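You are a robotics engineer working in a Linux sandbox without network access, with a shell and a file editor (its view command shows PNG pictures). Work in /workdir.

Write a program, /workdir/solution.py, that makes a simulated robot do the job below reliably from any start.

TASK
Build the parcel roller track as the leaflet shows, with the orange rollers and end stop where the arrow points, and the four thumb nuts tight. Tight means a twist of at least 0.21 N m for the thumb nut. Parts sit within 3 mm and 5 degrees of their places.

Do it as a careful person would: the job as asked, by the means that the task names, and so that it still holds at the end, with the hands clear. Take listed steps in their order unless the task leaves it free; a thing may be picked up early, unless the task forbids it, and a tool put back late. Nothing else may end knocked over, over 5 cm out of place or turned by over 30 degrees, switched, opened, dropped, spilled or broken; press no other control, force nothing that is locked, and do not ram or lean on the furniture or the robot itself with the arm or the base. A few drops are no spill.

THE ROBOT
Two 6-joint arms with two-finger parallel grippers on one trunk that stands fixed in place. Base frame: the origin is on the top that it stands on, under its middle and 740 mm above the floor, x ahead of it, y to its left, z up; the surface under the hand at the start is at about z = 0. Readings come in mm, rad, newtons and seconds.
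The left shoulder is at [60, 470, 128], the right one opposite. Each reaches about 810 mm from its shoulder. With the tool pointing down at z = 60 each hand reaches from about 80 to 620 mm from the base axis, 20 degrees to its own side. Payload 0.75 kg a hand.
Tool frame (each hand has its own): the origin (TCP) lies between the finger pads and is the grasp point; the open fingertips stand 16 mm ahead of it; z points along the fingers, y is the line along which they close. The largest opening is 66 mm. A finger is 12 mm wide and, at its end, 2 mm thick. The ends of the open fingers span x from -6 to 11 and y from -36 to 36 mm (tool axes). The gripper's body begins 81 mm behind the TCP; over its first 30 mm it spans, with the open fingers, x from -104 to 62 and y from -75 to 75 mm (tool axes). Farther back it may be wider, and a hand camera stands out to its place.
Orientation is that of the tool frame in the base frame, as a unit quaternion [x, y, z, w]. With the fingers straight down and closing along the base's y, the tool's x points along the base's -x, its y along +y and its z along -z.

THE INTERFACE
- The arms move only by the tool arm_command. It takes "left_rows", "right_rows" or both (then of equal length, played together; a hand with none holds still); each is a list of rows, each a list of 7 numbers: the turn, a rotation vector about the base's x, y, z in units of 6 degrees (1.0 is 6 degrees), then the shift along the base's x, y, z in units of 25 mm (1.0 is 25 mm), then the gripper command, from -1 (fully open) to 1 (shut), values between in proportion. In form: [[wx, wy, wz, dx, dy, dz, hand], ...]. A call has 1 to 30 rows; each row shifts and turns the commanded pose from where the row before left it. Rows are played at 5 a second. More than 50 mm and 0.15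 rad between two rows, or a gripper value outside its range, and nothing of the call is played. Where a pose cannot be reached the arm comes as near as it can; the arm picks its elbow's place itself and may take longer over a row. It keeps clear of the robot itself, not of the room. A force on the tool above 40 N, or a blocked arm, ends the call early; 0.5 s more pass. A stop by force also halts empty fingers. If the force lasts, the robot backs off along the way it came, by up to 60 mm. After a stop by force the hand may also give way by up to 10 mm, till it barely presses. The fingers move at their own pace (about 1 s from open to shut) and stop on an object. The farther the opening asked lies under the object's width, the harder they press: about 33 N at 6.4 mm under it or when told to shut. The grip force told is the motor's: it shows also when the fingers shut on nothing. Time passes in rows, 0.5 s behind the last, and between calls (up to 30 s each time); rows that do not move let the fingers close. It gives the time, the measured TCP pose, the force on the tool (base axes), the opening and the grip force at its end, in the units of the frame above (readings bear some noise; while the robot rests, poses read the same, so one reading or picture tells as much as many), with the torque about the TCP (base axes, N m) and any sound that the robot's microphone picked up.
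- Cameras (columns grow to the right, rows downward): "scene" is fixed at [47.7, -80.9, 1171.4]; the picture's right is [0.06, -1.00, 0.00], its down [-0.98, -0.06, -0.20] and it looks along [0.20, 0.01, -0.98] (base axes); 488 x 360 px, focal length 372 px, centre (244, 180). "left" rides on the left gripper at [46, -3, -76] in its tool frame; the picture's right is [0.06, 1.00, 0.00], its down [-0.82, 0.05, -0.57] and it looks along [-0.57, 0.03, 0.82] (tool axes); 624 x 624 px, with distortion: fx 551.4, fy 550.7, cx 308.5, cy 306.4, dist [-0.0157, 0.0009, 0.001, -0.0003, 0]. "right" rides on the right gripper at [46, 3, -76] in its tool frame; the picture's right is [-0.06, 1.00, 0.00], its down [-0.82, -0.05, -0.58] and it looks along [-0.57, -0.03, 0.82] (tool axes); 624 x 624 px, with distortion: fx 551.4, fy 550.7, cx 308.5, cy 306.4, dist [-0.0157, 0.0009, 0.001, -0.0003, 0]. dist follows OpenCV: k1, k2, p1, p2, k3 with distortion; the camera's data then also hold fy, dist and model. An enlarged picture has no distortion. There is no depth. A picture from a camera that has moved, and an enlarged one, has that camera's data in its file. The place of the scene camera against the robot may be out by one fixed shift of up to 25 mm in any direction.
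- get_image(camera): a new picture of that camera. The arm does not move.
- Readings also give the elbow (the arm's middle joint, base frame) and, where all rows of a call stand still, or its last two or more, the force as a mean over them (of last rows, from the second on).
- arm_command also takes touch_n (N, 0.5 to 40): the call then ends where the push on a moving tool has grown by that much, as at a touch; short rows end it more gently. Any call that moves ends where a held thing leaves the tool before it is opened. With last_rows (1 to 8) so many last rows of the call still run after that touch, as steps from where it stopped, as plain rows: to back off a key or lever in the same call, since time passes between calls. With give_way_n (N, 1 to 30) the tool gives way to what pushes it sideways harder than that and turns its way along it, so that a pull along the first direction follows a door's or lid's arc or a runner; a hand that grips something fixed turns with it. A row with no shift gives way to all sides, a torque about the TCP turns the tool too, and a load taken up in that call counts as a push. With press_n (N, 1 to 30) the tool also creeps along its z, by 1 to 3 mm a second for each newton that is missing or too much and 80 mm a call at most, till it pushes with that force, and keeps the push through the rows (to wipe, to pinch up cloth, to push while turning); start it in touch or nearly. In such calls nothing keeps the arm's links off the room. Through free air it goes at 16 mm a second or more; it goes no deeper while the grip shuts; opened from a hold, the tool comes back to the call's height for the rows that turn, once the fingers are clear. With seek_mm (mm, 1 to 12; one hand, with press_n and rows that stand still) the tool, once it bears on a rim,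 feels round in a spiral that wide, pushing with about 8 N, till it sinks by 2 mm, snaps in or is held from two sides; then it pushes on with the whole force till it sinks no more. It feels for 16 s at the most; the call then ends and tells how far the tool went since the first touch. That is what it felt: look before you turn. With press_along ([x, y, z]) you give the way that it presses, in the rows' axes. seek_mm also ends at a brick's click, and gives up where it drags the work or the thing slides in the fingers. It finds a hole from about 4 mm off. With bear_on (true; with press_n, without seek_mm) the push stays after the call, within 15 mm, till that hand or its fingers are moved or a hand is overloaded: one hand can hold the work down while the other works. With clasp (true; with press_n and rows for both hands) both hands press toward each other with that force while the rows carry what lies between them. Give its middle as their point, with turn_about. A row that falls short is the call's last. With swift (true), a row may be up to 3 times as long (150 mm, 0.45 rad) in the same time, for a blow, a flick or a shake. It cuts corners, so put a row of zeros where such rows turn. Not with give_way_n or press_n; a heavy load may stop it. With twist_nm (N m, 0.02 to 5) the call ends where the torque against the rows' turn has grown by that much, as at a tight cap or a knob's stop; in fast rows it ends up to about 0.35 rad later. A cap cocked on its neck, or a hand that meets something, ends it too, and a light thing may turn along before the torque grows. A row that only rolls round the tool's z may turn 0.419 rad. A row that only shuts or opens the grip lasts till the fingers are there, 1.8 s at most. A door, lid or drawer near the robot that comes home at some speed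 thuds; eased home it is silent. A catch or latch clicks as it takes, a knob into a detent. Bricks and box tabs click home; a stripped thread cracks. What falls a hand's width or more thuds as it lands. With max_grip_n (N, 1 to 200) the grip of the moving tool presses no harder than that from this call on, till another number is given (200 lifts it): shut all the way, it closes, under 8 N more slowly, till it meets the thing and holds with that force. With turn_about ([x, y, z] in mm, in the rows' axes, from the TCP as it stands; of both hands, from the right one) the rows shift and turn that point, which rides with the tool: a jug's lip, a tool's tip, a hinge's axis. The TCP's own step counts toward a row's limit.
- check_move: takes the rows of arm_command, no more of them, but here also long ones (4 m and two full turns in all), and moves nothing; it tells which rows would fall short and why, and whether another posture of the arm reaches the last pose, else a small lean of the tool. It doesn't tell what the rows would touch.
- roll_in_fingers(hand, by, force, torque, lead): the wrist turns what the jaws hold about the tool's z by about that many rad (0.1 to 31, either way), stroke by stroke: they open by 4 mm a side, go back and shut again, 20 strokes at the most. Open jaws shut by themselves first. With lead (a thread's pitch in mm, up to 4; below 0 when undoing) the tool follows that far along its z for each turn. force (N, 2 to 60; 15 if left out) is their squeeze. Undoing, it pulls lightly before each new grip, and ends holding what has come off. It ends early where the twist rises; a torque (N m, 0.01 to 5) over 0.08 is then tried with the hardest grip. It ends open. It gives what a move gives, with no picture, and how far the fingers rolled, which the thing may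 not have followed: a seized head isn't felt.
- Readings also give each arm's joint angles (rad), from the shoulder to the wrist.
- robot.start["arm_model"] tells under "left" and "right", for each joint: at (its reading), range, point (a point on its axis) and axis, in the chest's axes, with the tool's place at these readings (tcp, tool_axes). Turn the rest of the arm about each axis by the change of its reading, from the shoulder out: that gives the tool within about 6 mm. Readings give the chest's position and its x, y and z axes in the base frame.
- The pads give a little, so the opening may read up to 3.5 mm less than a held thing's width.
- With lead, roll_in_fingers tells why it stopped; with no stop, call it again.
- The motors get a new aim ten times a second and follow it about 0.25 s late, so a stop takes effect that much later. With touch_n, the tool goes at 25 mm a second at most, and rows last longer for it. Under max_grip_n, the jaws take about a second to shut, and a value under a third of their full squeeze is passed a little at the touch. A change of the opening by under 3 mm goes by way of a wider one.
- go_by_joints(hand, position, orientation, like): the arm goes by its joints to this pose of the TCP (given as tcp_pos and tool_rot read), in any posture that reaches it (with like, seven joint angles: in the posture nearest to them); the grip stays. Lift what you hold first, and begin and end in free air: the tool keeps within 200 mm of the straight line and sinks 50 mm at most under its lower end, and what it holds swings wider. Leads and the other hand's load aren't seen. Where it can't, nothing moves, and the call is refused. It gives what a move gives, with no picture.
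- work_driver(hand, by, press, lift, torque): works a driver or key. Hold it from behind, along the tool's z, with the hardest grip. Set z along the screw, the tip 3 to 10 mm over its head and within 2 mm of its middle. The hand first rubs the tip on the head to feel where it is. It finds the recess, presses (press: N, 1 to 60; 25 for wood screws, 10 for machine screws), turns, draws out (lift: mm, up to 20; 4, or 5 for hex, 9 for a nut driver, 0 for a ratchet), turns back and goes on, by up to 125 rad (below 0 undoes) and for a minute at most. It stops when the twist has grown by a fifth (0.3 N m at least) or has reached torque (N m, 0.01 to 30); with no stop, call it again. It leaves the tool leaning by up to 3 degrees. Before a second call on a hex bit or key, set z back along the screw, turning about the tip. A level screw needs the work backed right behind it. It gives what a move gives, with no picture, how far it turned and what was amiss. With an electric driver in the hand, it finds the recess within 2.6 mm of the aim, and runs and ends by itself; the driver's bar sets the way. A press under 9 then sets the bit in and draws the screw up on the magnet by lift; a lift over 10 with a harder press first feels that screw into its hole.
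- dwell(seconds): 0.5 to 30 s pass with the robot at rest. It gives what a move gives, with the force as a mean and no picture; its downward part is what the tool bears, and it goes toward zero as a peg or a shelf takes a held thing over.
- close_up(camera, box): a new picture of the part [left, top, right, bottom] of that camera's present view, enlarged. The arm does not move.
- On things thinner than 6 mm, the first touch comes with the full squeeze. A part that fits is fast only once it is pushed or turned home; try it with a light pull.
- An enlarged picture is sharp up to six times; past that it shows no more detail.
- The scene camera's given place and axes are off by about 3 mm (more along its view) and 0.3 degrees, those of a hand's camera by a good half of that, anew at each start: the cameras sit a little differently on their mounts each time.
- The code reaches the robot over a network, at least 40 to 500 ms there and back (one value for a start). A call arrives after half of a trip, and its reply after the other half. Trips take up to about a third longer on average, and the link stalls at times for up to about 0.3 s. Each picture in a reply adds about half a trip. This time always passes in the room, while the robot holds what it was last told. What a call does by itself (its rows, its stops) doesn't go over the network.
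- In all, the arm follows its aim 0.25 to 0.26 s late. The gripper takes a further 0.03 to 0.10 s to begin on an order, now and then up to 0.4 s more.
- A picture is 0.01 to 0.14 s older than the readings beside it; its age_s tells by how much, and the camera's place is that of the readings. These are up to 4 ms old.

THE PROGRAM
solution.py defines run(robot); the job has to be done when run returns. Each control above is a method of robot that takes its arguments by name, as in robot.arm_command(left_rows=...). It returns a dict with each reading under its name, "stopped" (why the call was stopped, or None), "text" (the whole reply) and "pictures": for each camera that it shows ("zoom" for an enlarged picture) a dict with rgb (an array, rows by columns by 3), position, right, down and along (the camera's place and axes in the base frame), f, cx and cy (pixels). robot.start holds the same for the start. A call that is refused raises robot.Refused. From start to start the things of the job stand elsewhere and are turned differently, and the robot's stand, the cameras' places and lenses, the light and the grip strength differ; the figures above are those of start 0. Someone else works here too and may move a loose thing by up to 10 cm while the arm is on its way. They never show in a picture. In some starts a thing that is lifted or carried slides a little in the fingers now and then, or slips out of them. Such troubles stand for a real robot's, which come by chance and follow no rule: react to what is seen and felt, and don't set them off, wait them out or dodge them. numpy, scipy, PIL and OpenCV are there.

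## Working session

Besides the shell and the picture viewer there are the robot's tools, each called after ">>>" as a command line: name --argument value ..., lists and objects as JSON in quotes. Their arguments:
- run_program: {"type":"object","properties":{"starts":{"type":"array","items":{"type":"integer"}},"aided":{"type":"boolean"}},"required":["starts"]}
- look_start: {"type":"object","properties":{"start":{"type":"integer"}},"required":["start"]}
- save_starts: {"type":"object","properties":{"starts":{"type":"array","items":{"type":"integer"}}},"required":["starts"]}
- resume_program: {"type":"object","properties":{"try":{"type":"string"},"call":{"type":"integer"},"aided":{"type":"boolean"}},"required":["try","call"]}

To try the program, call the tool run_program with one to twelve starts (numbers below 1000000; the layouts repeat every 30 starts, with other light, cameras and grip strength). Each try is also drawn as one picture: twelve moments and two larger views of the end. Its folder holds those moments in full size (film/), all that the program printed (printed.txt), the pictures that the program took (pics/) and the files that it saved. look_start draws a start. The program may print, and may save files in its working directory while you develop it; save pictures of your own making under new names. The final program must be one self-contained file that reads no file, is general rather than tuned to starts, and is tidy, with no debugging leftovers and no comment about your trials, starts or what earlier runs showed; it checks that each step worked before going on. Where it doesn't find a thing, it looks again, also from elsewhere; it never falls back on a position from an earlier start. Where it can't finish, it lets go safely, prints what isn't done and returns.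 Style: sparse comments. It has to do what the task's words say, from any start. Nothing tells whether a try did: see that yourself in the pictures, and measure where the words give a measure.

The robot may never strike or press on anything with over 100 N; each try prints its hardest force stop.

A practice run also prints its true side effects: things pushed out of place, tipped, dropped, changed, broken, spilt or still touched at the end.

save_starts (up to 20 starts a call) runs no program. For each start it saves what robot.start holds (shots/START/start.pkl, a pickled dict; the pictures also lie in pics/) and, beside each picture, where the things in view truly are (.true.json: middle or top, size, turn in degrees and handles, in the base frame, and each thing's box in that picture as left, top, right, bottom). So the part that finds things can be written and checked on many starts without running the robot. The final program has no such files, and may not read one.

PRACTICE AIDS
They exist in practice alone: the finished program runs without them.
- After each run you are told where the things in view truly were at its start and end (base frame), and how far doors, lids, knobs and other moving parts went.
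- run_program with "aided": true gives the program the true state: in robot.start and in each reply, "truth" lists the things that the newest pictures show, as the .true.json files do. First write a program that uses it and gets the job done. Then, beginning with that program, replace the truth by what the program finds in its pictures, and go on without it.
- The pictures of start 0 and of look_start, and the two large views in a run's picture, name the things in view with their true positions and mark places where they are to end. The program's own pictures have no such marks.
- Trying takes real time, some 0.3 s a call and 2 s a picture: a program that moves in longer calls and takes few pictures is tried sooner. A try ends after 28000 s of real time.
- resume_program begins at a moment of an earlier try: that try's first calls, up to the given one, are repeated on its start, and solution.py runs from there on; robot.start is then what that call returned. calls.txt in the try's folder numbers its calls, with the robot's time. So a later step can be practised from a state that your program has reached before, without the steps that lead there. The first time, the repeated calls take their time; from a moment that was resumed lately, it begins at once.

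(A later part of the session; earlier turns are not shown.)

```bash
cd /workdir && cat src/e_world.py
```

```text
# ---------------------------------------------------------------- what is known

# Guesses at how a part has slid in the fingers: the slide, how far to look round it, and how much better it has to fit.
SLIDES = [(np.eye(4), .3, 0), (np.eye(4), 1.5, .03)] + [
    (shift(x, 0, z) @ turn('y', p), amount, handicap)
    for xs, zs, ps, amount, handicap in [((0, 2, -2), (0,), (0, .016, -.016, .035, -.035), .6, .06),
                                         ((0, 7, -7), (0, 5), (0, .06, -.06, .14, -.14, .24, -.24), 2.5, .14)]
    for p in ps for z in zs for x in xs]


def doubt(across, height, tilt, yaw):
    return np.array([across, across, height, tilt, tilt, yaw], float)


def agreement(J, ends, matched):
    """The share of edge points that match: along the part, across it or at its ends, whichever is worst."""
    w = unit(J[:, :3])[:, [0, 1, 0]] ** 2
    w[:, 2] *= ends
    return ((matched @ w + 3 * matched.mean()) / (w.sum(0) + 3)).min()


def key_points(kind):
    """The points of a part that have to meet the studs or the notches."""
    x = {'rail': STUD_X, 'bar': STUD_X, 'stop': STUD_Y, 'steel': STUD_Y, 'orange': STUD_Y}.get(kind, 0)
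    return np.array([[-x, 0, 0], [x, 0, 0], [0, 0, 15 * (kind not in ROLLERS)]], float)


class Part:
    """A part, with its pose in its holder's frame: the table's (None), the bed's or a hand's."""

    def __init__(self, kind, index):
        self.kind, self.shape, self.index = kind, SHAPES[kind], index
        self.T, self.holder, self.lost = np.eye(4), None, True
        self.goal = self.seat = self.rack = None
        self.racked = self.found = self.askew = False

    def off_seat(self):
        X = key_points(self.kind)
        return norm(apply(self.T, X) - apply(self.seat, X)).max()


class World:
    """A Kalman filter over the errors of arms and cameras and the poses of all parts, fed with edges in pictures."""

    def __init__(self, start):
        self.arms = {name: Arm(name, start) for name in ('left', 'right')}
        for i, arm in enumerate(self.arms.values()):
            arm.index = 6 + 30 * i + np.arange(30)
        self.scene = np.zeros(6)
        kinds = [kind for kind, count in COUNT.items() for _ in range(count)]
        self.parts = [Part(kind, 66 + 6 * i + np.arange(6)) for i, kind in enumerate(kinds)]
        self.bed, self.whites = self.parts[0], {}
        self.leaflets, self.ruled_out, self.shunned = [], [], []
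        self.forget()

    def forget(self):
        """Keeps the estimates, but doubts them as much as at first."""
        self.P = np.diag(np.r_[doubt(15, 15, .006, .006), ARM_DOUBT, ARM_DOUBT, np.zeros(6 * len(self.parts))] ** 2)
        for p in self.known():
            self.lay(p, p.T)

    def of(self, *kinds):
        return [p for p in self.parts if p.kind in kinds]

    def refit(self, views):
        """Fits the same pictures anew, now that the errors are known well enough for the filter to be linear."""
        self.forget()
        prior = np.diag(self.P).copy()
        x = np.concatenate([self.scene] + [np.r_[a.x[:REST.start], np.zeros(6)] for a in self.arms.values()])
        for view in views:
            self.advance(view)
            self.observe(view, limit=3)
        self.nudge(self.P[:, :len(x)] @ (-x / np.maximum(prior[:len(x)], 1e-12)))

    def lose(self, part):
        """Notes that a part is not where it was thought to be."""
        self.ruled_out.append((part.kind, self.where(part)[:2, 3]))
        part.lost = True

    def other(self, arm):
        return self.arms['right' if arm.name == 'left' else 'left']

    def put(self, part, T, holder, sigma):
        """Sets a part's pose in the base frame afresh."""
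        part.holder, part.lost, part.racked = holder, False, False
        part.T = inv(self.frame(holder)[0]) @ T
        self.P[part.index] = self.P[:, part.index] = 0
        self.blur(part, sigma)

    def blur(self, part, sigma, axes=None):
        """Adds doubt to a part's pose, along the axes of the base or of another thing."""
        R = self.where(axes)[:3, :3].T @ self.where(part)[:3, :3]
        A = block_diag(R.T, R.T) * sigma
        if part.kind in ROLLERS + ROUND:
            A[3 if part.kind in ROLLERS else 5] = 0
        self.P[np.ix_(part.index, part.index)] += A @ A.T

    def loosen(self, part, amount):
        """A held part may have slid along the pads, and turned on them."""
        self.blur(part, amount * np.array([1, .15, 1, .004, .015, .004]), part.holder)

    def built(self):
        return [p for p in self.parts if p is self.bed or p.goal is not None]

    def jostle(self):
        """The bed may have slid a little, and the parts on it within their play."""
        self.blur(self.bed, doubt(.7, 0, 0, .003))
        for p in self.parts:
            if p.goal is not None and p.kind != 'nut':
                play = 1. if p.kind in ROLLERS else .6
                self.put(p, self.where(self.bed) @ p.seat, self.bed, doubt(play, .3, .3 / p.shape.size, play / p.shape.size))

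    def frame(self, thing, postures=None):
        """A thing's pose, and how it moves with the filter's state."""
        G = np.zeros((6, len(self.P)))
        if thing is None:
            return np.eye(4), G
        if isinstance(thing, Part):
            T, G = self.frame(thing.holder, postures)
            T = T @ thing.T
            G[:, thing.index] = adjoint(T)
            return T, G
        a = postures[thing.name] if postures else thing.a
        F = thing.true_frames(a)
        J, i = thing.twists(F), thing.index
        G[:, i[ZERO]], G[:, i[SAG]] = J, J * thing.loads(a)
        G[:, i[BASE]], G[:, i[REST]] = adjoint(pose(thing.shoulder)), adjoint(F[-1])
        return F[-1], G

    def where(self, thing, postures=None):
        if isinstance(thing, Part):
            return self.where(thing.holder, postures) @ thing.T
        return np.eye(4) if thing is None else thing.tool(postures[thing.name] if postures else None)

    def camera(self, view):
        if view.camera == 'scene':
            G = np.zeros((6, len(self.P)))
            G[:, :6] = adjoint(view.given)
            return view.given @ exp6(self.scene), G
        arm = self.arms[view.camera]
        T, G = self.frame(arm, view.postures)
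        T = T @ arm.mount @ exp6(arm.x[MOUNT])
        G[:, arm.index[MOUNT]] = adjoint(T)
        return T, G

    def fixtures(self):
        for p in self.parts:
            if p.racked:
                p.rack = flat(*p.T[:2, 3], 0, yaw_of(p.T))
        return [(RACK, p.rack) for p in self.parts if p.rack is not None] + [(MAST, np.eye(4))]

    def bodies(self, parts, postures=None):
        arms = [b for name, arm in self.arms.items() for b in arm.bodies(postures[name] if postures else None)]
        return [(p.shape, self.where(p, postures)) for p in parts] + self.fixtures() + arms

    def known(self):
        return [p for p in self.parts if not p.lost]

    def accept(self, view):
        """Notes the arms' postures for a new picture, and balances its colours."""
        if view.camera in self.arms:
            arm = self.arms[view.camera]
            a = arm.angles(view.given @ inv(arm.mount))
            arm.a = arm.a + wrap(a - arm.a)
        view.postures = {name: arm.a for name, arm in self.arms.items()}
        self.advance(view)
        self.whites[view.camera] = view.balance(self.camera(view)[0], self.bodies(self.known()), self.whites.get(view.camera))
        return view

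    def advance(self, view):
        """What the arm model leaves unexplained changes as the arm moves."""
        for name, arm in self.arms.items():
            i, keep = arm.index[REST], np.exp(-norm(view.postures[name] - arm.last_seen) / .5 - .02)
            arm.x[REST] *= keep
            self.P[i] *= keep
            self.P[:, i] *= keep
            self.P[i, i] += (1 - keep ** 2) * ARM_DOUBT[REST] ** 2
            arm.last_seen = view.postures[name]

    def save(self):
        return self.P.copy(), self.scene.copy(), [a.x.copy() for a in self.arms.values()], [p.T for p in self.parts]

    def restore(self, saved):
        self.P, self.scene = saved[0].copy(), saved[1].copy()
        for arm, x in zip(self.arms.values(), saved[2]):
            arm.x = x.copy()
        for part, T in zip(self.parts, saved[3]):
            part.T = T

    def nudge(self, dx):
        self.scene += dx[:6]
        for arm in self.arms.values():
            arm.x += dx[arm.index]
        for part in self.parts:
            part.T = part.T @ exp6(dx[part.index])

    def rate(self, views, part):
        """The share of a part's edges that fit these pictures, and how many there are."""
        n, share = np.array([self.observe(view, [part], learn=False).get(part, (0, 0)) for view in views]).T
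        return np.sqrt(n) @ share / max(np.sqrt(n).sum(), 1), n.sum()

    def acquire(self, views, part, place, nudges, least, enough=.8):
        """Fits a part from several first guesses, made by place(nudge), and keeps the best one if it fits well enough."""
        before, state = self.save(), (part.holder, part.lost, part.racked)
        best = least, None
        for nudge in nudges:
            place(nudge)
            for view in views:
                self.observe(view, [part])
            share, n = self.rate(views, part)
            if share > best[0] and n >= 20:
                best = share, self.save()
            self.restore(before)
            if share > enough and best[1]:
                break
        if best[1]:
            self.restore(best[1])
        else:
            part.holder, part.lost, part.racked = state
        return bool(best[1])

    def acquire_lying(self, view, part, T, least=.66):
        steps = (0, 0), (8, 0), (-8, 0), (0, 7), (0, -7), (18, 0), (-18, 0), (8, 7), (8, -7), (-8, 7), (-8, -7), (34, 0), (-34, 0)
        nudges = [shift(*d) for d in steps[:1 if part.kind in ROUND else None]]
        T = flat(*T[:3, 3], yaw_of(T))
        return self.acquire([view], part, lambda D: self.lay(part, T @ D), nudges, least)

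    def track(self, views, part):
        """Fits a held part, trying first small slides, then large ones; gives the share of its edges that fit."""
        before = self.save()
        best, fitted = .3, before
        for D, amount, handicap in SLIDES:
            if best > .76 - 1.5 * handicap:
                break
            part.T = D @ part.T
            self.loosen(part, amount)
            for view in views:
                self.observe(view, [part])
            share, n = self.rate(views, part)
            share -= handicap * (.8 + 80 / max(n, 1))
            if share > best and n >= 20:
                best, fitted = share, self.save()
            self.restore(before)
        self.restore(fitted)
        return self.rate(views, part)[0]

    def turn_faces(self, view, nut):
        """Turns a nut so that its twelve faces run along the edges round its top."""
        x = np.arange(-18, 18, .2)
        image, _ = view.from_above(inv(self.where(nut)) @ self.camera(view)[0], x, x, nut.shape.hi[2])
        dx, dy = np.gradient(cv2.GaussianBlur(image, (0, 0), 1.5), axis=(0, 1))
        slope = (dx + 1j * dy)[abs(np.hypot(x[:, None], x) - 13.6) < .9]
        nut.T = nut.T @ turn('z', np.angle((abs(slope) * np.exp(12j * np.angle(slope))).sum()) / 12)

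    def lay(self, part, T):
        racked = part.kind in ROLLERS and T[2, 3] > 17
        height = RACK_HEIGHT if racked else 10 * (part.kind in ROLLERS)
        self.put(part, flat(*T[:2, 3], height, yaw_of(T)), None, doubt(40, .3 if racked else .05, .04 / part.shape.size, .1))
        part.racked = racked

    def aim(self, view, reach=90):
        """Turns a hand camera that is still far off until the parts lie about where it shows them."""
        Tc, G = self.camera(view)
        parts = self.known()
        bodies = self.bodies(parts, view.postures)
        S = view.samples(Tc, bodies, range(len(parts)), 10)
        if len(S['u']) < 60:
            return
        rolls = DEG * np.arange(-6, 6.1, 2)
        sets = [dict(S, u=view.c + (S['u'] - view.c) @ turn('z', r)[:2, :2]) for r in rolls]
        sets = [{name: a[view.within(s['u'])] for name, a in s.items()} for s in sets]
        _, i, d = view.best_shift(sets, reach)
        # The shift tells where the middle of the parts lies in the picture, the roll how they are turned.
        centre = view.rays(S['u'].mean(0)[None])[0]
        z = S['z'].mean()
        seen = self.frame(parts[np.bincount(S['body']).argmax()], view.postures)[1]
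        D = inv(adjoint(Tc)) @ (seen - G)
        H = np.array([[1 / z, 0, -centre[0] / z, 0, 1, 0], [0, 1 / z, -centre[1] / z, -1, 0, 0], [0, 0, 0, 0, 0, 1]]) @ D
        gain = self.P @ H.T @ inv(H @ self.P @ H.T + np.diag([.008, .008, .025]) ** 2)
        self.nudge(gain @ np.r_[d / view.f, -rolls[i]])

    def observe(self, view, only=None, limit=6., learn=True):
        """Fits the parts to a picture. Gives for each part how many edge points should show and the share that do."""
        parts = self.known()
        Tc, Gc = self.camera(view)
        bodies = self.bodies(parts, view.postures)
        S = view.samples(Tc, bodies, [i for i, p in enumerate(parts) if only is None or p in only])
        counts = np.bincount(S['body'], minlength=len(parts))
        used = np.flatnonzero(counts >= 6)
        if not len(used):
            return {}
        S = {name: a[counts[S['body']] >= 6] for name, a in S.items()}
        rows = [np.flatnonzero(S['body'] == i) for i in used]
        Z = [inv(Tc) @ bodies[i][1] for i in used]
        pad = np.eye(7, 6)
        D = np.vstack([pad @ inv(adjoint(bodies[i][1])) @ (self.frame(parts[i], view.postures)[1] - Gc) for i in used])
        shake = np.vstack([pad @ inv(adjoint(z)) for z in Z]) * doubt(.1, .1, .0003, .0003)
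        scale = view.f[0] / S['z']
        # Each part has seven unknowns: its pose, and by how much glare and blur make it look wider.
        slack = np.concatenate([(.05 + .2 / scale[k].mean()) * np.r_[doubt(1, 1, *[1 / parts[i].shape.size] * 2), 1.3]
                                for i, k in zip(used, rows)])
        C = D @ self.P @ D.T + shake @ shake.T + np.diag(slack ** 2)
        fine = np.maximum(.6, np.array([p.shape.rough for p in parts])[S['body']] * scale)
        ends = (abs(S['X'][:, 0]) > 135) & (S['inner'] != GREY) & (S['inner'] != STEEL)
        y, u, J = np.zeros(len(C)), S['u'].copy(), np.zeros((len(scale), 7))
        J[:, 6] = scale * (S['inner'] != S['outer']) * (S['inner'] != HOLE)
        body, valid = np.searchsorted(used, S['body']), np.ones(len(used))
        for stage in range(7):
            spread = np.zeros(len(u))
            for b, k in enumerate(rows):
                own = slice(7 * b, 7 * b + 7)
                M = Z[b] @ exp6(y[own][:6])
                Xc = apply(M, S['X'][k])
                u[k] = view.pixels(Xc) + S['n'][k] * J[k, 6:] * y[own][6]
                g = S['n'][k] * view.f / Xc[:, 2:]
                g = np.c_[g, -(g * Xc[:, :2]).sum(1) / Xc[:, 2]] @ M[:3, :3]
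                J[k, :6] = np.c_[g, np.cross(S['X'][k], g)]
                spread[k] = np.sqrt(((J[k] @ C[own, own]) * J[k]).sum(1))
            if stage == 0:
                reach = np.clip(3 * spread + 2, 0, np.minimum(limit * scale + 2, 36))
                tracked = np.array([np.median(spread[k] / scale[k]) < 2 for k in rows])
            else:
                reach = .6 * reach
            final = (reach < 5 * fine).all() or stage == 6
            reach = np.maximum(reach, 4 * fine)
            offset, fit = view.match(S, u, reach)
            step = np.zeros(len(C))
            for tight in .6, .4, .25, .18, .18, .18:
                r = offset - (J * step.reshape(-1, 7)[body]).sum(1)
                matched = (fit > 0) & (abs(r) < 1.5 * fine)
                if final and tight < .2:
                    share = np.array([agreement(J[k], ends[k], matched[k]) for k in rows])
                    valid = (share > .4) | tracked & np.array([matched[k].mean() > .5 for k in rows])
                w = valid[body] * fit / (1 + (r / (tight * reach)) ** 2) ** 2 * .25 / fine ** 2
                A = block_diag(*[(J[k].T * w[k]) @ J[k] for k in rows])
                pull = np.concatenate([(J[k].T * w[k]) @ offset[k] for k in rows]) + A @ y
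                keep = inv(np.eye(len(C)) + A @ C)
                step = C @ keep @ pull - y
            y += step
            if final:
                break
        if learn:
            PD = self.P @ D.T
            self.nudge(PD @ keep @ pull)
            self.P -= PD @ keep @ A @ PD.T
            self.P = (self.P + self.P.T) / 2
        view.fit = S, u, r, fit
        return {parts[i]: (len(k), s) for i, k, s in zip(used, rows, share)}
```

```bash
cd /workdir && cat src/f_find.py
```

```text
# ---------------------------------------------------------------- finding parts

AREA = (20, 690), (-560, 660)
CELL = 1.5


def mean_share(result):
    return sum(n * s for n, s in result.values()) / (sum(n for n, _ in result.values()) + 30)


def ringed(name, x, y, gap, weight=1.):
    """A patch of a map that counts for a part, with a border that counts against it."""
    return [(name, -x, x, -y, y, weight),
            (name, -x, x, y + gap, y + gap + 5, -.35 * weight), (name, -x, x, -y - gap - 5, -y - gap, -.35 * weight),
            (name, x + gap, x + gap + 5, -y, y, -.15 * weight), (name, -x - gap - 5, -x - gap, -y, y, -.15 * weight)]


def mirrored(name, x0, x1, y0, y1, weight):
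    return [(name, x0, x1, y0, y1, weight / 2), (name, -x1, -x0, -y1, -y0, weight / 2)]


# For each kind: the turns to try, in degrees, and the patches (map, x from, x to, y from, y to, weight) that make its score.
TEMPLATES = {
    'bed': (range(0, 360, 4), [('red', -105, 50, -7, 7, .5), ('red', 55, 80, -16, 16, .3), ('red', 80, 104, -4, 4, .2),
                               ('red', -105, 45, 15, 30, -.5), ('red', -105, 45, -30, -15, -.5)]),
    'rail': (range(0, 180, 2), ringed('blue', 153, 6, 7)),
    'bar': (range(0, 180, 2), ringed('yellow', 153, 5, 6)),
    'stop': (range(0, 180, 5), mirrored('red', 34, 72, -6, 6, .7) + [('black', -26, 26, -9, 9, .3), ('red', -24, 24, -6, 6, -.7)]
             + mirrored('red', 34, 72, 13, 19, -.5)),
    'orange': (range(0, 180, 5), ringed('orange', 44, 7, 10)),
    'steel': (range(0, 180, 5), ringed('shiny', 44, 8, 10) + mirrored('cap', 45, 51, -6, 6, .6)),
    'nut': ([0], ringed('brass', 10, 10, 7)),
    'spacer': ([0], ringed('dark', 6, 6, 7, 1.2)),
}
# A map's material, and two heights at which a part's footprint shows that material from any side.
FOOTPRINTS = {'red': (RED, 10, 10), 'blue': (BLUE, 4, 22), 'yellow': (YELLOW, 4, 15), 'black': (BLACK, 10, 22),
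              'orange': (ORANGE, 22, 22), 'brass': (BRASS, 4, 15), 'dark': (BLACK, 4, 10), 'wood': (WOOD, 4, 4)}


class Plan:
    """A picture as maps of materials, seen from above."""

    def __init__(self, view, Tc, area=AREA):
        self.xs, self.ys = (np.arange(lo, hi, CELL) for lo, hi in area)
        self.view, self.Tc, self.layers, self.maps = view, Tc, {}, {}

    def layer(self, z):
        if z not in self.layers:
            image, covered = self.view.from_above(self.Tc, self.xs, self.ys, z)
            self.layers[z] = traits(image), covered
        return self.layers[z]

    def material(self, m, z):
        seen, covered = self.layer(z)
        return likeness(seen, m, (.07, .07, .06)) * covered

    def map(self, name):
        if name in FOOTPRINTS and name not in self.maps:
            m, low, high = FOOTPRINTS[name]
            self.maps[name] = np.minimum(self.material(m, low), self.material(m, high))
        elif name not in self.maps:
            (red, blue, level), covered = self.layer(22)
            plain = np.exp(-(np.maximum(red, 0) / .16) ** 2 - (np.minimum(blue, 0) / .2) ** 2) * (red > -.3) * covered
            window = np.ones((7, 7), np.uint8)
            high, low = cv2.dilate(level, window), cv2.erode(level, window)
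            self.maps['shiny'] = plain * np.clip(((high - low) / (high + .1) - .1) / .2, 0, 1) * (level > .25)
            self.maps['cap'] = np.clip((cv2.morphologyEx(level, cv2.MORPH_CLOSE, window) / (level + .1) - 1), 0, 1) * covered
        return np.float32(self.maps[name])

    def at(self, name, X):
        i, j = (np.clip(((v - axis[0]) / CELL).round().astype(int), 0, len(axis) - 1) for v, axis in zip(X.T, (self.xs, self.ys)))
        return self.map(name)[i, j]

    def proposals(self, kind, least=.3, most=14):
        """Likely poses on the table, the best first."""
        turns, patches = TEMPLATES[kind]
        seeds = np.argwhere(cv2.blur(self.map('black' if kind == 'stop' else patches[0][0]), (7, 7)) > .3)
        seeds = seeds[seeds.sum(1) % 2 == 0] if len(seeds) > 8000 else seeds
        if not len(seeds):
            return []
        best, angle = np.zeros(len(seeds)), np.zeros(len(seeds))
        for degrees in turns:
            R = turn('z', degrees * DEG)[:2, :2]
            p = seeds @ R
            reach = np.array([max(abs(v) for q in patches for v in q[i:i + 2]) for i in (1, 3)]) / CELL + 3
            origin = np.floor(p.min(0) - reach)
            size = (p.max(0) + reach - origin).astype(int) + 1
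            M = np.c_[R[::-1, ::-1], (R @ origin)[::-1]]
            i, j = (p - origin).round().astype(int).T
            sums, score = {}, 0
            for name, *box, weight in patches:
                if name not in sums:
                    sums[name] = cv2.integral(cv2.warpAffine(self.map(name), M, tuple(size[::-1]),
                                                             flags=cv2.WARP_INVERSE_MAP), sdepth=cv2.CV_32F)
                x0, x1, y0, y1 = np.round(np.array(box) / CELL).astype(int) + [0, 1, 0, 1]
                s = sums[name]
                score += weight * (s[i + x1, j + y1] - s[i + x0, j + y1] - s[i + x1, j + y0] + s[i + x0, j + y0]) / (x1 - x0) / (y1 - y0)
            angle[score > best] = degrees * DEG
            best = np.maximum(best, score)
        X, found = np.c_[self.xs[seeds[:, 0]], self.ys[seeds[:, 1]]], []
        while best.max() > least and len(found) < most:
            k = best.argmax()
            found.append((flat(*X[k], 0, angle[k]), best[k]))
            d = abs((X - X[k]) @ found[-1][0][:2, :2])
            best[(d < [.25 * SHAPES[kind].size + 9, 13]).all(1)] = 0
        return found


def discover(world, view, area=AREA, kinds=COUNT):
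    """Looks in a picture for the parts that are missing; gives those that it finds."""
    plan, found = Plan(view, world.camera(view)[0], area), []
    beside = [[x, y, 0] for x in range(-40, 41, 10) for y in (-20, -17, 17, 20)]
    for kind in kinds:
        missing = [p for p in world.of(kind) if p.lost]
        for T, score in plan.proposals(kind) if missing else ():
            racked = kind in ROLLERS and plan.at('wood', apply(T, beside)[:, :2]).mean() > .3
            T = T @ shift(z=RACK_HEIGHT if racked else 10 * (kind in ROLLERS))
            skin = apply(T, SHAPES[kind].skin)
            inside = [apply(inv(world.where(p)), skin) for p in world.known()]
            if any(((X > p.shape.lo - 3) & (X < p.shape.hi + 3)).all(1).mean() > .1 for X, p in zip(inside, world.known())):
                continue
            if score < .5 or any(k == kind and norm(X - T[:2, 3]) < 10 for k, X in world.ruled_out):
                continue
            part = min(missing, key=lambda p: norm(p.T[:2, 3] - T[:2, 3]))
            if not world.acquire_lying(view, part, T):
                if score < .8 or kind in ROLLERS + ROUND and not racked:
                    continue
                world.lay(part, T)
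            part.found = True
            found.append(part)
            missing.remove(part)
            if not missing:
                break
    return found


class Silhouettes:
    """Tells for points in space how many pictures show a beam's colour there, less how many show something bright."""

    def __init__(self, world, views, part):
        self.views, self.half, material = [], part.shape.hi[0], BEAMS[part.kind]
        self.axis = np.array([0, 0, SECTIONS[part.kind][-1][2] / 2])
        bodies = [(p.shape, world.where(p)) for p in world.known() if p is not part] + [(LEAFLET, T) for T in world.leaflets]
        for view in views:
            Tc, seen = world.camera(view)[0], traits(view.image)
            colour, other = likeness(seen, material, (.07, .07, .06)), np.zeros(view.image.shape[:2], np.uint8)
            u = np.argwhere(colour > .3)[:, ::-1]
            other[u[:, 1], u[:, 0]] = np.isin(cast(Tc[:3, 3], view.rays(u) @ Tc[:3, :3].T, bodies)[1], (material, BRASS, ROBOT))
            votes = colour - 1 + np.maximum(colour, likeness(seen, ROBOT))
            self.views.append((view, inv(Tc), votes * (1 - cv2.dilate(other, np.ones((5, 5))))))

    def votes(self, X):
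        total = 0
        for view, M, votes in self.views:
            Xc = apply(M, X)
            u = view.pixels(Xc)
            i = np.clip(u.round(), 0, view.size - 1).astype(int)
            total = total + votes[i[..., 1], i[..., 0]] * (view.within(u) & (Xc[..., 2] > 20))
        return total

    def slide(self, middle, along, step=2.):
        """The shift of a beam along its own line that gets most votes, and their mean."""
        n = int(self.half / step)
        x = step * np.arange(-2 * n, 2 * n + 1)
        score = np.convolve(self.votes(middle + np.outer(x, along)), np.ones(2 * n + 1), 'valid') / (2 * n + 1)
        k = np.argmax(score - .25 * abs(x[n:-n]) / (2 * self.half))
        return x[n + k], score[k]

    def line(self, near):
        """A pose, right but for its roll, of the beam somewhere round a spot; None if nothing like it shows."""
        spans = np.clip(near[:2, None] + [-350, 350], *np.array(AREA).T[..., None] + [[[-60], [0]], [[0], [0]]])
        X = np.stack(np.meshgrid(*[np.arange(*s, 5.) for s in spans], np.arange(4., 125, 5)), -1).reshape(-1, 3)
        votes = self.votes(X) - X[:, 2] / 500
        X = X[votes > max(.5, .7 * votes.max())]
        pairs = X[np.random.default_rng(0).integers(len(X), size=(400, 2))] if len(X) > 20 else ()
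        lines = [(*self.slide((a + b) / 2, unit(b - a), 6), (a + b) / 2, unit(b - a)) for a, b in pairs if norm((b - a)[:2]) > 40]
        if not lines:
            return None
        x, score, middle, along = max(lines, key=lambda line: line[1] - line[2][2] / 500)
        for _ in range(3):
            t = (X - middle) @ along
            own = X[(abs(t - x) < self.half) & (norm(X - middle - np.outer(t, along)) < 24)]
            if len(own) < 10:
                return None
            middle, along = own.mean(0), np.linalg.eigh(np.cov(own.T))[1][:, 2]
            x, score = self.slide(middle, along)
        T = flat(*middle + x * along, np.arctan2(along[1], along[0])) @ turn('y', -np.arcsin(along[2]))
        return T if score > .25 else None


def fit_beam(world, views, part, T, axis):
    """Fits a beam that lies along the x axis of T, any side up."""
    def place(guess):
        world.put(part, guess, None, np.zeros(6))
        world.blur(part, np.array([4, 3, 3, .15, 4 / part.shape.size, 4 / part.shape.size]), part)

    rolls = turn('x', PI / 4 * np.array([0, 2, 1, -1, -2, 4, 3, -3][:4 if part.kind == 'bar' else 8]))
    if world.acquire(views, part, place, [shift(z=z) @ T @ roll @ pose(-axis) for z in (0, -7) for roll in rolls], .4, 1):
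        part.lost = not world.acquire(views, part, place, [shift(z=z) @ part.T for z in (0, -2, 2)], .62, 1)
    return not part.lost


def coverage(world, view, spot):
    """How much of the table round a spot a picture shows."""
    X, Tc = spot + [[x, y, 0] for x in range(-80, 81, 40) for y in range(-80, 81, 40)], world.camera(view)[0]
    hidden = cast(Tc[:3, 3], X - Tc[:3, 3], world.bodies([]))[2] >= 0
    return (view.within(view.pixels(apply(inv(Tc), X))) & ~hidden).mean()


def find_bed(world, view):
    """Finds the bed again, with all that is built on it, after it has been shifted."""
    bed, parts, T = world.bed, world.known(), world.bed.T
    Tc, yaws, sets = world.camera(view)[0], DEG * np.arange(-30, 31, 2.5), []
    for yaw in yaws:
        bed.T = T @ turn('z', yaw)
        sets.append(view.samples(Tc, world.bodies(parts), [parts.index(p) for p in world.built()], 10))
    _, i, d = view.best_shift(sets, 130 * view.f[0] / Tc[2, 3])
    middle = T[:3, 3] + [0, 0, 25]
    ray = view.rays(view.pixels(apply(inv(Tc), middle))[None] + d)[0] @ Tc[:3, :3].T
    world.lay(bed, flat(*Tc[:3, 3] + ray * (middle[2] - Tc[2, 3]) / ray[2], yaw_of(T) + yaws[i]))
    for _ in range(2):
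        result = world.observe(view, world.built())
    return mean_share(result) > .5


def find_leaflets(world, view):
    """The leaflet's foot is the first long line behind the bed. Those of the jobs next door stand in line with it."""
    racks = [T[1, 3] for shape, T in world.fixtures() if shape is RACK] + [world.bed.T[1, 3] + y for y in (-350, 350)]
    middle = (min(racks) + max(racks)) / 2
    xs = np.arange(apply(world.bed.T, world.bed.shape.skin)[:, 0].max() + 35, AREA[0][1])
    level = cv2.GaussianBlur(view.from_above(world.camera(view)[0], xs, middle + np.arange(-190., 190), 0)[0].mean(2), (0, 0), .6)
    line = np.median(abs(level[2:] - level[:-2]), 1)
    X = np.vstack([apply(p.T, p.shape.skin) for p in world.known()])
    line[xs[1:-1] < X[abs(X[:, 1] - middle) < 190, 0].max()] = 0
    world.leaflets = [shift(xs[np.argmax(line > .5 * line.max())] - 2, middle + y) @ turn('y', .58) for y in (-790, 0, 790)]
```

```bash
cd /workdir && cat src/g_plan.py src/h_rig.py
```

```text
# ---------------------------------------------------------------- planning

class Trouble(Exception):
    pass


PICK_GAP, PLACE_GAP, LIFT, HOVER = 12., 6., 65., 22.
# The way of a hand that takes a part: how far back along the fingers, and how far up.
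TAKING = np.array([[0, 0], [20, 0], [40, 0], [LIFT, 0], [0, 35]])
DEAR, HOPELESS = 14., 300.

# The tool's pose in a part's frame, the width between the fingers, and how far back they are clear of the part.
Grasp = namedtuple('Grasp', 'index T width depth cost')
# An arm takes a part, turned by spin, and brings it to the pose end: in a goal, on the table, or for the move after.
Move = namedtuple('Move', 'cost arm grasp end goal after spin part', defaults=[None] * 5)


def entry_height(kind):
    """How high a part is when it first meets the studs or the rails."""
    return 49. if kind in ROLLERS else STUD_TOP


def grasps(kind):
    found, pad = [], DOWN @ shift(0 if kind == 'nut' else -2, 0, -12)
    for across, low, high, tips, offsets in SECTIONS[kind]:
        for face in range(4 if kind in BEAMS else 1):
            width, height = (high - low, across) if face % 2 else (across, high - low)
            for x in offsets:
                for p in DEG * np.array([0, 10, -10, 20, -20, 30, -30, 40, -40]):
                    if abs(x) > 40 and x * p < 0 or kind == 'rail' and face % 2 and x in NOTCHES:
                        continue
                    T = shift(x, 0, (low + high) / 2) @ turn('x', face * PI / 2) @ shift(z=tips + 4 + 6 * abs(np.sin(p)) - height / 2)
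                    found.append(Grasp(len(found), T @ turn('y', p) @ pad, width, (height - tips + 8) / np.cos(p),
                                       (p / DEG / 15) ** 2 + abs(x) / 6))
    return found


def symmetries(kind):
    """Turns that leave a part the same, with their costs."""
    yaws = np.arange(0, 360, {'spacer': 15, 'nut': 30}.get(kind, 180)) * DEG
    rolls = (0, 10, -10, 17, -17, 25, -25) if kind in ROLLERS else (0,)
    return np.array([turn('z', y) @ turn('x', r * DEG) for y in yaws for r in rolls]), np.tile(np.square(rolls) / 150, len(yaws))


class Space:
    """What an arm has to keep clear of."""

    def __init__(self, world, arm, ignore=None, alone=False):
        self.arm, self.other, self.shunned = arm, None, world.shunned
        bodies = [(p.shape, world.where(p)) for p in world.parts if p.found and p is not ignore and p.holder is not arm]
        bodies += world.fixtures() + [(FOOT, pose(a.shoulder * [1, 1, 0])) for a in world.arms.values()]
        bodies += [(LEAFLET, T) for T in world.leaflets]
        boxes = [(T[:3, :3] @ M.T, apply(T, box.mean(0)), abs(M @ (box[1] - box[0])) / 2, r)
                 for shape, T in bodies for box, (M, r) in zip(shape.boxes, shape.rounding)]
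        self.R, self.centre, self.half, self.radius = map(np.array, zip(*boxes))
        self.extent = (abs(self.R) @ self.half[..., None])[..., 0]
        if not alone:
            other = world.other(arm)
            rolls = np.arange(0, 6, .5) if other.held and other.held.kind == 'nut' else [0]
            centres, radii = other.balls(other.a + np.outer(rolls, np.eye(6)[5]))
            tips = apply(other.tool(), [[0, y, z] for y in (-30, 30) for z in (-5, -50)])
            self.other = np.vstack([*centres, tips]), np.r_[np.tile(radii, len(rolls)), 25, 25, 38, 38]

    def distance(self, X, horizon):
        """From each point to the nearest thing, up to the horizon."""
        flat_X = X.reshape(-1, 3)
        least = np.full(len(flat_X), float(horizon))
        lo, hi = self.centre - self.extent - horizon, self.centre + self.extent + horizon
        for i in np.flatnonzero(((lo < flat_X.max(0)) & (hi > flat_X.min(0))).all(1)):
            q = abs((flat_X - self.centre[i]) @ self.R[i]) - self.half[i]
            across = np.hypot(*np.maximum(q[:, :2] + self.radius[i], 0).T) - self.radius[i]
            least = np.minimum(least, np.hypot(np.maximum(across, 0), np.maximum(q[:, 2], 0)))
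        if self.other:
            for centre, r in zip(*self.other):
                least = np.minimum(least, norm(flat_X - centre) - r - 10)
        return least.reshape(X.shape[:-1])

    def clearance(self, A, width, held=None, horizon=30):
        """For a stack of postures: the room round the fingers and what they hold, and round the rest of the arm."""
        T = self.arm.tool(A)
        X = apply(T, FINGER_POINTS + np.multiply.outer(width, SPREAD))
        hand = np.minimum(self.distance(X, horizon), 3 * X[..., 2]).min(-1)
        if held:
            X = apply(T @ held.T, held.shape.skin)
            hand = np.minimum(hand, np.minimum(self.distance(X, horizon), X[..., 2]).min(-1))
        centres, radii = self.arm.balls(A)
        return hand, (np.minimum(self.distance(centres, horizon + radii.max()), centres[..., 2] - 30) - radii).min(-1)

    def strain(self, poses, way):
        """The postures along the way to each tool pose, and a cost for joints near their limits and for earlier trouble there."""
        A = self.arm.solve(np.stack([shift(z=up) @ poses @ shift(z=-back) for back, up in way], 1))
        room = self.arm.room(A).min(1)
        cost = np.where(room > 0, .6 / (abs(room) + .08), np.inf)
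        for T in self.shunned:
            cost += 5 * (norm(poses[:, :3, 3] - T[:3, 3]) < 30) * ((poses * T)[:, :3, :3].sum((1, 2)) > 2.8)
        return A, cost

    def site_costs(self, poses, widths, way, sweep=False):
        """The cost of each tool pose as a place to work at; with sweep, the hand has to turn half round there."""
        cost = np.full(poses.shape[:-2], np.inf)
        k = poses[..., 2, 2] < (-.99 if sweep else -.6)
        A, cost[k] = self.strain(poses[k], way)
        A, k = A[cost[k] < np.inf], cost < np.inf
        if sweep:
            A = np.concatenate([A] + [A[:, :1] + [0, 0, 0, 0, 0, r] for r in .4 * np.arange(1, 9)], 1)
            cost[k] += np.where(self.arm.room(A[:, -1]) > 0, 0, np.inf)
        if len(A):
            fingers, rest = (c.min(1) for c in self.clearance(A, np.broadcast_to(widths, k.shape)[k][:, None]))
            tight = 4 / (abs(fingers) + .3) + 15 / np.maximum(rest, 1) + .1 * (A[:, 0, 5] + 3.5 * sweep) ** 2
            cost[k] += np.where((fingers > .7) & (rest > 8), tight, np.inf)
        return cost

    def meeting_costs(self, poses):
        """The cost of each tool pose as a place to meet the other hand; the wrist has to stay on its own side."""
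        cost = np.full(poses.shape[:-2], np.inf)
        k = (poses[..., 2, 2] < .05) & (self.arm.wrist(poses)[..., 1] * self.arm.side > 90)
        cost[k] = self.strain(poses[k], TAKING[[0, 3]])[1] + 6 * (1 + poses[k][:, 2, 2]) ** 2
        return cost

    def route(self, goal):
        """Postures that lead the arm to the goal through free air."""
        arm = self.arm

        def room(A):
            return np.minimum(*self.clearance(A, arm.width, arm.held))

        def free(a, b):
            """Near its two ends, the way may be as narrow as they are."""
            A = np.linspace(a, b, int(abs(b - a) @ [25, 25, 18, 8, 10, 8]) + 2)
            X = arm.tool(A)[:, :3, 3]
            margin = np.minimum(narrow + (.15 - np.minimum(narrow, 0) / 120) * norm((X[:, None] - ends) * [1, 1, 0]), 19).min(1)
            return (room(A) >= margin).all() and X[:, 2].min() > min(100, X[0, 2], X[-1, 2]) - 5

        def raised(a, z):
            T = arm.tool(a)
            b = arm.solve(shift(z=max(0, z - T[2, 3])) @ T)
            return np.clip(a + wrap(b - a), arm.limits[0] - .05, arm.limits[1] + .05)

        ends = arm.tool(np.array([arm.a, goal]))[:, :3, 3]
        narrow = np.clip(room(np.array([arm.a, goal])) - 3, [-np.inf, -1], 19)
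        if narrow.min() > 17 and free(arm.a, goal):
            return [goal]
        rng = np.random.default_rng(0)
        for detours in 0, 40:
            for z in 135, 170, 220, 280:
                a, b = raised(arm.a, z), raised(goal, z)
                if not (free(arm.a, a) and free(b, goal)):
                    continue
                if free(a, b):
                    return [a, b, goal]
                for k in range(detours):
                    via = a + (b - a) * rng.uniform(0, 1, 6) + rng.normal(0, .15 + k / 60, 6) * [1, .5, .5, 0, 0, 1]
                    via[3:5] = (a + b)[3] / 2, ((a + b)[[1, 2, 4]].sum() / 2) - via[1] - via[2]
                    if arm.room(via) > 0 and free(a, via) and free(via, b):
                        return [a, via, b, goal]
        raise Trouble('no free way for the %s arm' % arm.name)

    def viewpoints(self, target, distances, margin):
        """Free postures in which the arm's camera looks at the target."""
        leans = [turn('y', p * DEG) @ turn('x', r * DEG) for p, r in ((0, 0), (-18, 0), (18, 0), (-10, 14), (-10, -14), (-32, 0))]
        poses = np.array([flat(*target, az * DEG) @ lean @ DOWN @ shift(.57 * d - 46, 0, 76 - .82 * d)
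                          for d in distances for az in range(0, 360, 20) for lean in leans])
        A = self.arm.solve(poses)
        A = A[(self.arm.room(A) > .1) & (poses[:, 2, 3] > 100 + margin) & (abs(poses[:, 1, 3]) < 620) & (poses[:, 0, 3] > 60)]
        return A[np.minimum(*self.clearance(A, 66, horizon=margin + 1)) >= margin] if len(A) else A


def cheapest(*ways):
    return [min(moves, key=lambda m: m.cost) for moves in zip(*ways)]


class Planner:
    """Plans for one kind of part. Ways are lists with the best move for each arm and grasp."""

    def __init__(self, world, kind):
        self.world, self.kind, self.arms, self.grasps = world, kind, list(world.arms.values()), grasps(kind)
        self.holds = [(arm, g) for arm in self.arms for g in self.grasps]
        self.spins, self.spin_costs = symmetries(kind)
        self.poses = self.spins @ np.array([[g.T] for g in self.grasps])

    def site(self, T, part, gap=PICK_GAP, way=TAKING, sweep=False):
        """For each arm and grasp, the least cost of working on a part at T, and the turn of the part that gives it."""
        widths = [[g.width + gap] for g in self.grasps]
        cost = np.vstack([Space(self.world, arm, part, alone=True).site_costs(T @ self.poses, widths, way, sweep)
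                          for arm in self.arms]) + self.spin_costs
        return cost.min(1), self.spins[cost.argmin(1)]

    def taking(self, site, ways):
        cost = site[0] + [m.cost for m in ways]
        k = cost.argmin()
        return ways[k]._replace(cost=cost[k], spin=site[1][k])

    def direct(self, goal, part=None):
        way = np.outer([0, .3, .6, 1], [0, entry_height(self.kind) + HOVER - goal[2, 3]])
        site = self.site(self.world.where(self.world.bed) @ goal, part, PLACE_GAP, way, self.kind == 'nut')
        return [Move(c + g.cost, arm, g, goal @ s, goal) for (arm, g), c, s in zip(self.holds, *site)]

    def free_spots(self, part):
        """Some poses on the table with room round them, first those that both arms reach."""
        yaws = [0] if self.kind in ROUND else DEG * np.arange(0, 180, 15)
        spots = np.array([flat(x, y, 10 * (self.kind in ROLLERS), yaw)
                          for x in range(110, 520, 15) for y in range(-300, 340, 15) for yaw in yaws])
        X = apply(spots, part.shape.skin[::len(part.shape.skin) // 40 + 1])
        room = Space(self.world, self.arms[0], part, alone=True).distance(X, 40)
        room = np.min([room, X[..., 0] - 20, norm(X[..., :2]) / 2.5 - 28], (0, 2))
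        reach = np.max([norm(spots[:, :2, 3] - arm.shoulder[:2]) for arm in self.arms], 0)
        rank = np.where(room > 12, np.maximum(reach, 545) - 2.5 * room, np.inf)
        for _ in range(16):
            k = rank.argmin()
            if rank[k] < np.inf:
                yield spots[k], room[k]
            rank[norm(X - X[k]).max(1) < 45 + .3 * part.shape.size] = np.inf

    def by_table(self, part, ways):
        """Ways that lay the part down, for it to be taken anew."""
        best = [Move(np.inf, arm, g) for arm, g in self.holds]
        for spot, room in self.free_spots(part):
            site = self.site(spot, part)
            onward = min(self.taking(site, ways).cost, HOPELESS) + 3 + 60 / room
            best = cheapest(best, [Move(c + .3 * g.cost + onward, arm, g, spot @ s) for (arm, g), c, s in zip(self.holds, *site)])
        return best

    def by_hand(self, part, ways):
        """Ways that pass the part to the other hand, which so gets at another of its sides."""
        n, m = self.poses.shape[:2]
        balls, radii = apply(self.poses, HAND_BALLS[:, :3]), HAND_BALLS[:, 3]
        gaps = np.array([(cdist(balls.reshape(-1, 3), own).reshape(n * m, -1, len(own)) - radii - radii[:, None]).min((1, 2))
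                         for own in balls[:, 0]])
        crowding = np.where(gaps > 10, 80 / np.maximum(gaps, 1), np.inf)
        turns = PI / 4 * np.arange(8)
        meetings = np.array([flat(x, 0, 170, yaw) @ turn('x', roll) for x in (250, 320) for yaw in turns for roll in turns])
        costs = [Space(self.world, arm, part, alone=True).meeting_costs(meetings[:, None, None] @ self.poses) for arm in self.arms]
        best = []
        for giver, giving, taking, onward in zip(self.arms, costs, costs[::-1], (ways[n:], ways[:n])):
            taking = (taking + [[move.cost] for move in onward]).reshape(len(meetings), -1)
            for g in self.grasps:
                cost = giving[:, g.index, :1] + taking + crowding[g.index]
                k, i, s = np.unravel_index(cost.argmin(), (len(meetings), n, m))
                best.append(Move(cost.min() + .3 * g.cost + 20, giver, g, meetings[k], None, onward[i]._replace(spin=self.spins[s])))
        return best

    def detours(self, part, direct):
        by_table = ways = self.by_table(part, direct)
        for _ in range(2 * (self.kind in BEAMS)):
            ways = cheapest(by_table, self.by_hand(part, cheapest(direct, ways)))
        return ways

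    def next_move(self, goals):
        """Shares the loose parts out among the goals, and gives the hardest of those moves. Those lying askew go first."""
        parts = [p for p in self.world.of(self.kind) if p.goal is None and not p.lost]
        parts = [p for p in parts if p.askew] or parts
        sites = [self.site(self.world.where(p), p) for p in parts]
        ways = [self.direct(goal, parts[0] if parts[0].askew else None) for goal in goals]
        cost = np.minimum([[self.taking(site, w).cost for w in ways] for site in sites], 100)
        for i, j in sorted(zip(*linear_sum_assignment(cost)), key=lambda ij: (cost[ij] > DEAR, -cost[ij])):
            move = self.taking(sites[i], cheapest(ways[j], self.detours(parts[i], ways[j])) if cost[i, j] > DEAR else ways[j])
            if move.cost < HOPELESS:
                return move._replace(part=parts[i])
        raise Trouble('no arm can bring a %s to its place' % NAMES[self.kind])

    def instead(self, move, goals):
        """For a part in the hand, a move that leads to a fresh grasp. With no goals, it only lays the part down."""
        ways = cheapest([Move(np.inf, arm, g) for arm, g in self.holds], *[self.direct(goal) for goal in goals])
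        ways = self.detours(move.part, ways) if goals else self.by_table(move.part, ways)
        other = ways[self.arms.index(move.arm) * len(self.grasps) + move.grasp.index]
        return other._replace(part=move.part) if other.cost < np.inf else None


# ---------------------------------------------------------------- moving and looking

def pace(amount):
    """Shares of a way that takes this many rows at full speed, with a gentle start and end."""
    n = 1
    while np.minimum(np.minimum(np.arange(n) + 1, n - np.arange(n)) / 2.5, 1).sum() < amount:
        n += 1
    speed = np.minimum(np.minimum(np.arange(n) + 1, n - np.arange(n)), 2.5)
    return speed.cumsum() / speed.sum()


def rows_needed(poses, speed):
    steps = np.array([log6(inv(a) @ b) for a, b in zip(poses, poses[1:])])
    return len(steps) * max(norm(steps[:, :3]).max() / speed, norm(steps[:, 3:]).max() / .115)


class Rig:
    def __init__(self, robot):
        self.robot, self.world = robot, World(robot.start)
        self.arms = list(self.world.arms.values())
        self.lenses = {name: View(name, picture) for name, picture in robot.start['pictures'].items()}

    def call(self, control, **arguments):
        try:
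            return getattr(self.robot, control)(**arguments)
        except self.robot.Refused as refusal:
            raise Trouble('%s was refused: %s' % (control, refusal))

    def send(self, arm, rows, **options):
        for i in range(0, len(rows), 30):
            part = [[*map(float, row), arm.squeeze] for row in rows[i:i + 30]]
            try:
                reply = self.call('arm_command', **{arm.name + '_rows': part}, **options)
            except Trouble:
                arm.drive.resume()
                raise
            for each in self.arms:
                each.read(reply)
            if reply['stopped'] or 'press_n' in options:
                arm.drive.resume()
            if reply['stopped'] and options:
                break
            if reply['stopped']:
                raise Trouble('the %s arm %s' % (arm.name, reply['stopped']))
        return reply

    def play(self, arm, path, touching=False):
        """Leads the arm through postures, allowing for its joints' friction and sag."""
        drive, start = arm.drive, arm.a
        rows, sliding = [], np.zeros(6)
        for last, a in zip([start, *path], path):
            sliding = np.clip(sliding + (a - last) / .001, -1, 1)
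            T = drive.aim(a, sliding)
            rows.append(np.r_[log6(T @ inv(drive.command))[3:] / (6 * DEG), (T - drive.command)[:3, 3] / 25])
            drive.command = T
        self.send(arm, rows)
        error = log6(inv(arm.tool(path[-1])) @ arm.tool())
        if norm(error[:3]) > 25 or norm(error[3:]) > .12:
            drive.resume()
            raise Trouble('the %s arm fell short' % arm.name)
        if not touching:
            drive.learn(start, path[-1], sliding)

    def swing(self, arm, goal):
        t = pace(rows_needed(arm.frames(np.linspace(arm.a, goal, 16))[-1], 38))
        self.play(arm, arm.a + t[:, None] * (goal - arm.a))

    def travel(self, arm, goal):
        try:
            route = Space(self.world, arm).route(goal)
        except Trouble:
            if self.world.other(arm).held:
                raise
            self.make_way(self.world.other(arm))
            route = Space(self.world, arm).route(goal)
        for a in route:
            if abs(a - arm.a).max() > .02:
                self.swing(arm, a)

    def make_way(self, arm):
        for a in Space(self.world, arm).route(arm.aside(.15, 250, 240)):
            self.swing(arm, a)

    def glide(self, arm, T, speed=12., touching=False):
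        """Takes the tool straight to the true pose T."""
        now = arm.tool()
        self.trace(arm, between(now, T, pace(rows_needed([now, T], speed))), touching)

    def stir(self, arm, T, radius):
        """Takes the tool slowly to T, in spirals round its way."""
        t = np.linspace(0, 1, 61)[1:]
        aside = radius * np.sin(2 * PI * t)[:, None] * np.c_[np.cos(42 * t), np.sin(42 * t)]
        self.trace(arm, np.array([shift(*d) for d in aside]) @ between(arm.tool(), T, t), True)

    def trace(self, arm, poses, touching):
        path = arm.a + wrap(arm.solve(poses) - arm.a)
        if arm.room(path).min() < min(-.05, arm.room(arm.a)):
            raise Trouble('the %s arm cannot reach' % arm.name)
        self.play(arm, path, touching)

    def miss(self, arm, T, points):
        """How far points of the tool are from where T has them; height counts for less."""
        return norm((apply(arm.tool(), points) - apply(T, points)) * [1, 1, .35]).max()

    def settle(self, arm, T, points, tolerance, tries=8):
        for _ in range(tries):
            self.glide(arm, T)
            if self.miss(arm, T, points) < tolerance:
                break

    def roll(self, arm, by, step=.4, **options):
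        """Turns the hand about its own axis; tells whether a rising twist stopped it."""
        n, drive = int(abs(by) / step) + 1, arm.drive
        drive.command = drive.command @ turn('z', by)
        reply = self.send(arm, [np.r_[drive.command[:3, 2] * by / n / (6 * DEG), 0, 0, 0]] * n, **options)
        return 'torque' in (reply['stopped'] or '')

    def rise(self, arm, height, back=0., speed=15., touching=False):
        """Takes the tool up, and back along the fingers, as well as the joints allow."""
        now = arm.tool()
        T = arm.within_reach(shift(z=height) @ now @ shift(z=-back))
        path = arm.a + wrap(arm.solve(between(now, T, pace(rows_needed([now, T], speed)))) - arm.a)
        self.play(arm, np.clip(path, np.minimum(arm.limits[0] - .04, arm.a), np.maximum(arm.limits[1] + .04, arm.a)), touching)

    def grip(self, arm, width):
        arm.squeeze = float(np.clip(1 - width / 33, -1, 1))
        self.send(arm, np.zeros((1, 6)))

    def picture(self, camera, box=None):
        if box is None:
            return self.call('get_image', camera=camera)['pictures'][camera]
        return self.call('close_up', camera=camera, box=[int(v) for v in box])['pictures']['zoom']

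    def shoot(self, camera, box=None):
        return View(camera, self.picture(camera, box))

    def eye(self, arm, a=None):
        return arm.tool(a) @ arm.mount @ exp6(arm.x[MOUNT])

    def frame_round(self, arm, X):
        """The box of the arm's camera that holds these points, or None if that is about all of it."""
        lens = self.lenses[arm.name]
        u = lens.pixels(apply(inv(self.eye(arm)), X))
        side = max(np.ptp(u, axis=0).max(), lens.size[0] / 4)
        corner = np.clip((u.min(0) + u.max(0) - side) / 2, 0, lens.size - side)
        return np.r_[corner, corner + side] if side < .8 * lens.size.min() else None

    def overview(self):
        """The scene camera's view of the table, enlarged piece by piece."""
        lens = self.lenses['scene']
        u = np.clip(lens.pixels(apply(inv(lens.given), [[x, y, 0] for x in (50, 650) for y in (-500, 620)])), 0, lens.size)
        size = -(-lens.size // 3)
        lo, hi = u.min(0), u.max(0)
        xs, ys = (np.linspace(lo[i], hi[i] - size[i], int((hi[i] - lo[i]) / (size[i] - 3)) + 1).astype(int) for i in (0, 1))
        tiles = [self.picture('scene', (x, y, x + size[0], y + size[1])) for x in xs for y in ys]
        return self.world.accept(stitch(self.picture('scene'), tiles))

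    def look(self, arm):
        return self.world.accept(self.shoot(arm.name))

    def look_together(self, arm, points):
        """Pictures from the other arm's camera and from the arm's own."""
        watcher, before = self.world.other(arm), arm.a
        second, own = self.shoot(watcher.name, self.frame_round(watcher, points)), self.look(arm)
        arm.a = (before + arm.a) / 2
        self.world.accept(second)
        arm.a = own.postures[arm.name]
        return second, own

    def post_watcher(self, arm, part):
        """Brings the other arm's camera to where it sees the held part across the holding arm's line of sight."""
        world, watcher = self.world, self.world.other(arm)
        X = apply(world.where(part), part.shape.skin[::len(part.shape.skin) // 25 + 1])
        target, space = X.mean(0), Space(world, watcher)
        A = space.viewpoints(target, (320, 420, 520) if part.shape.size > 100 else (280, 360, 460), 45)
        if min(space.clearance(watcher.a, watcher.width)) > 25 and unit(target - self.eye(watcher)[:3, 3]) @ self.eye(watcher)[:3, 2] > .96:
            A = np.vstack([A, watcher.a])
        if not len(A):
            return
        eyes = self.eye(watcher, A)[:, :3, 3]
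        cost = 3 * (unit(target - eyes) @ unit(target - self.eye(arm)[:3, 3])) ** 2 + norm(target - eyes) / 300
        cost += .25 * abs(A - watcher.a).max(1) + .6 * (A != watcher.a).any(1)
        bodies = [(part.shape, world.where(part))] + arm.bodies()
        best = np.argsort(cost)[:60]
        hidden = np.array([(cast(eyes[k], unit(X - eyes[k]), bodies)[2] > 0).mean() for k in best])
        for k in best[np.argsort(cost[best] + 4 * hidden)][:4]:
            try:
                route = space.route(A[k])
            except Trouble:
                continue
            for a in route:
                if abs(a - watcher.a).max() > .02:
                    self.swing(watcher, a)
            return
```

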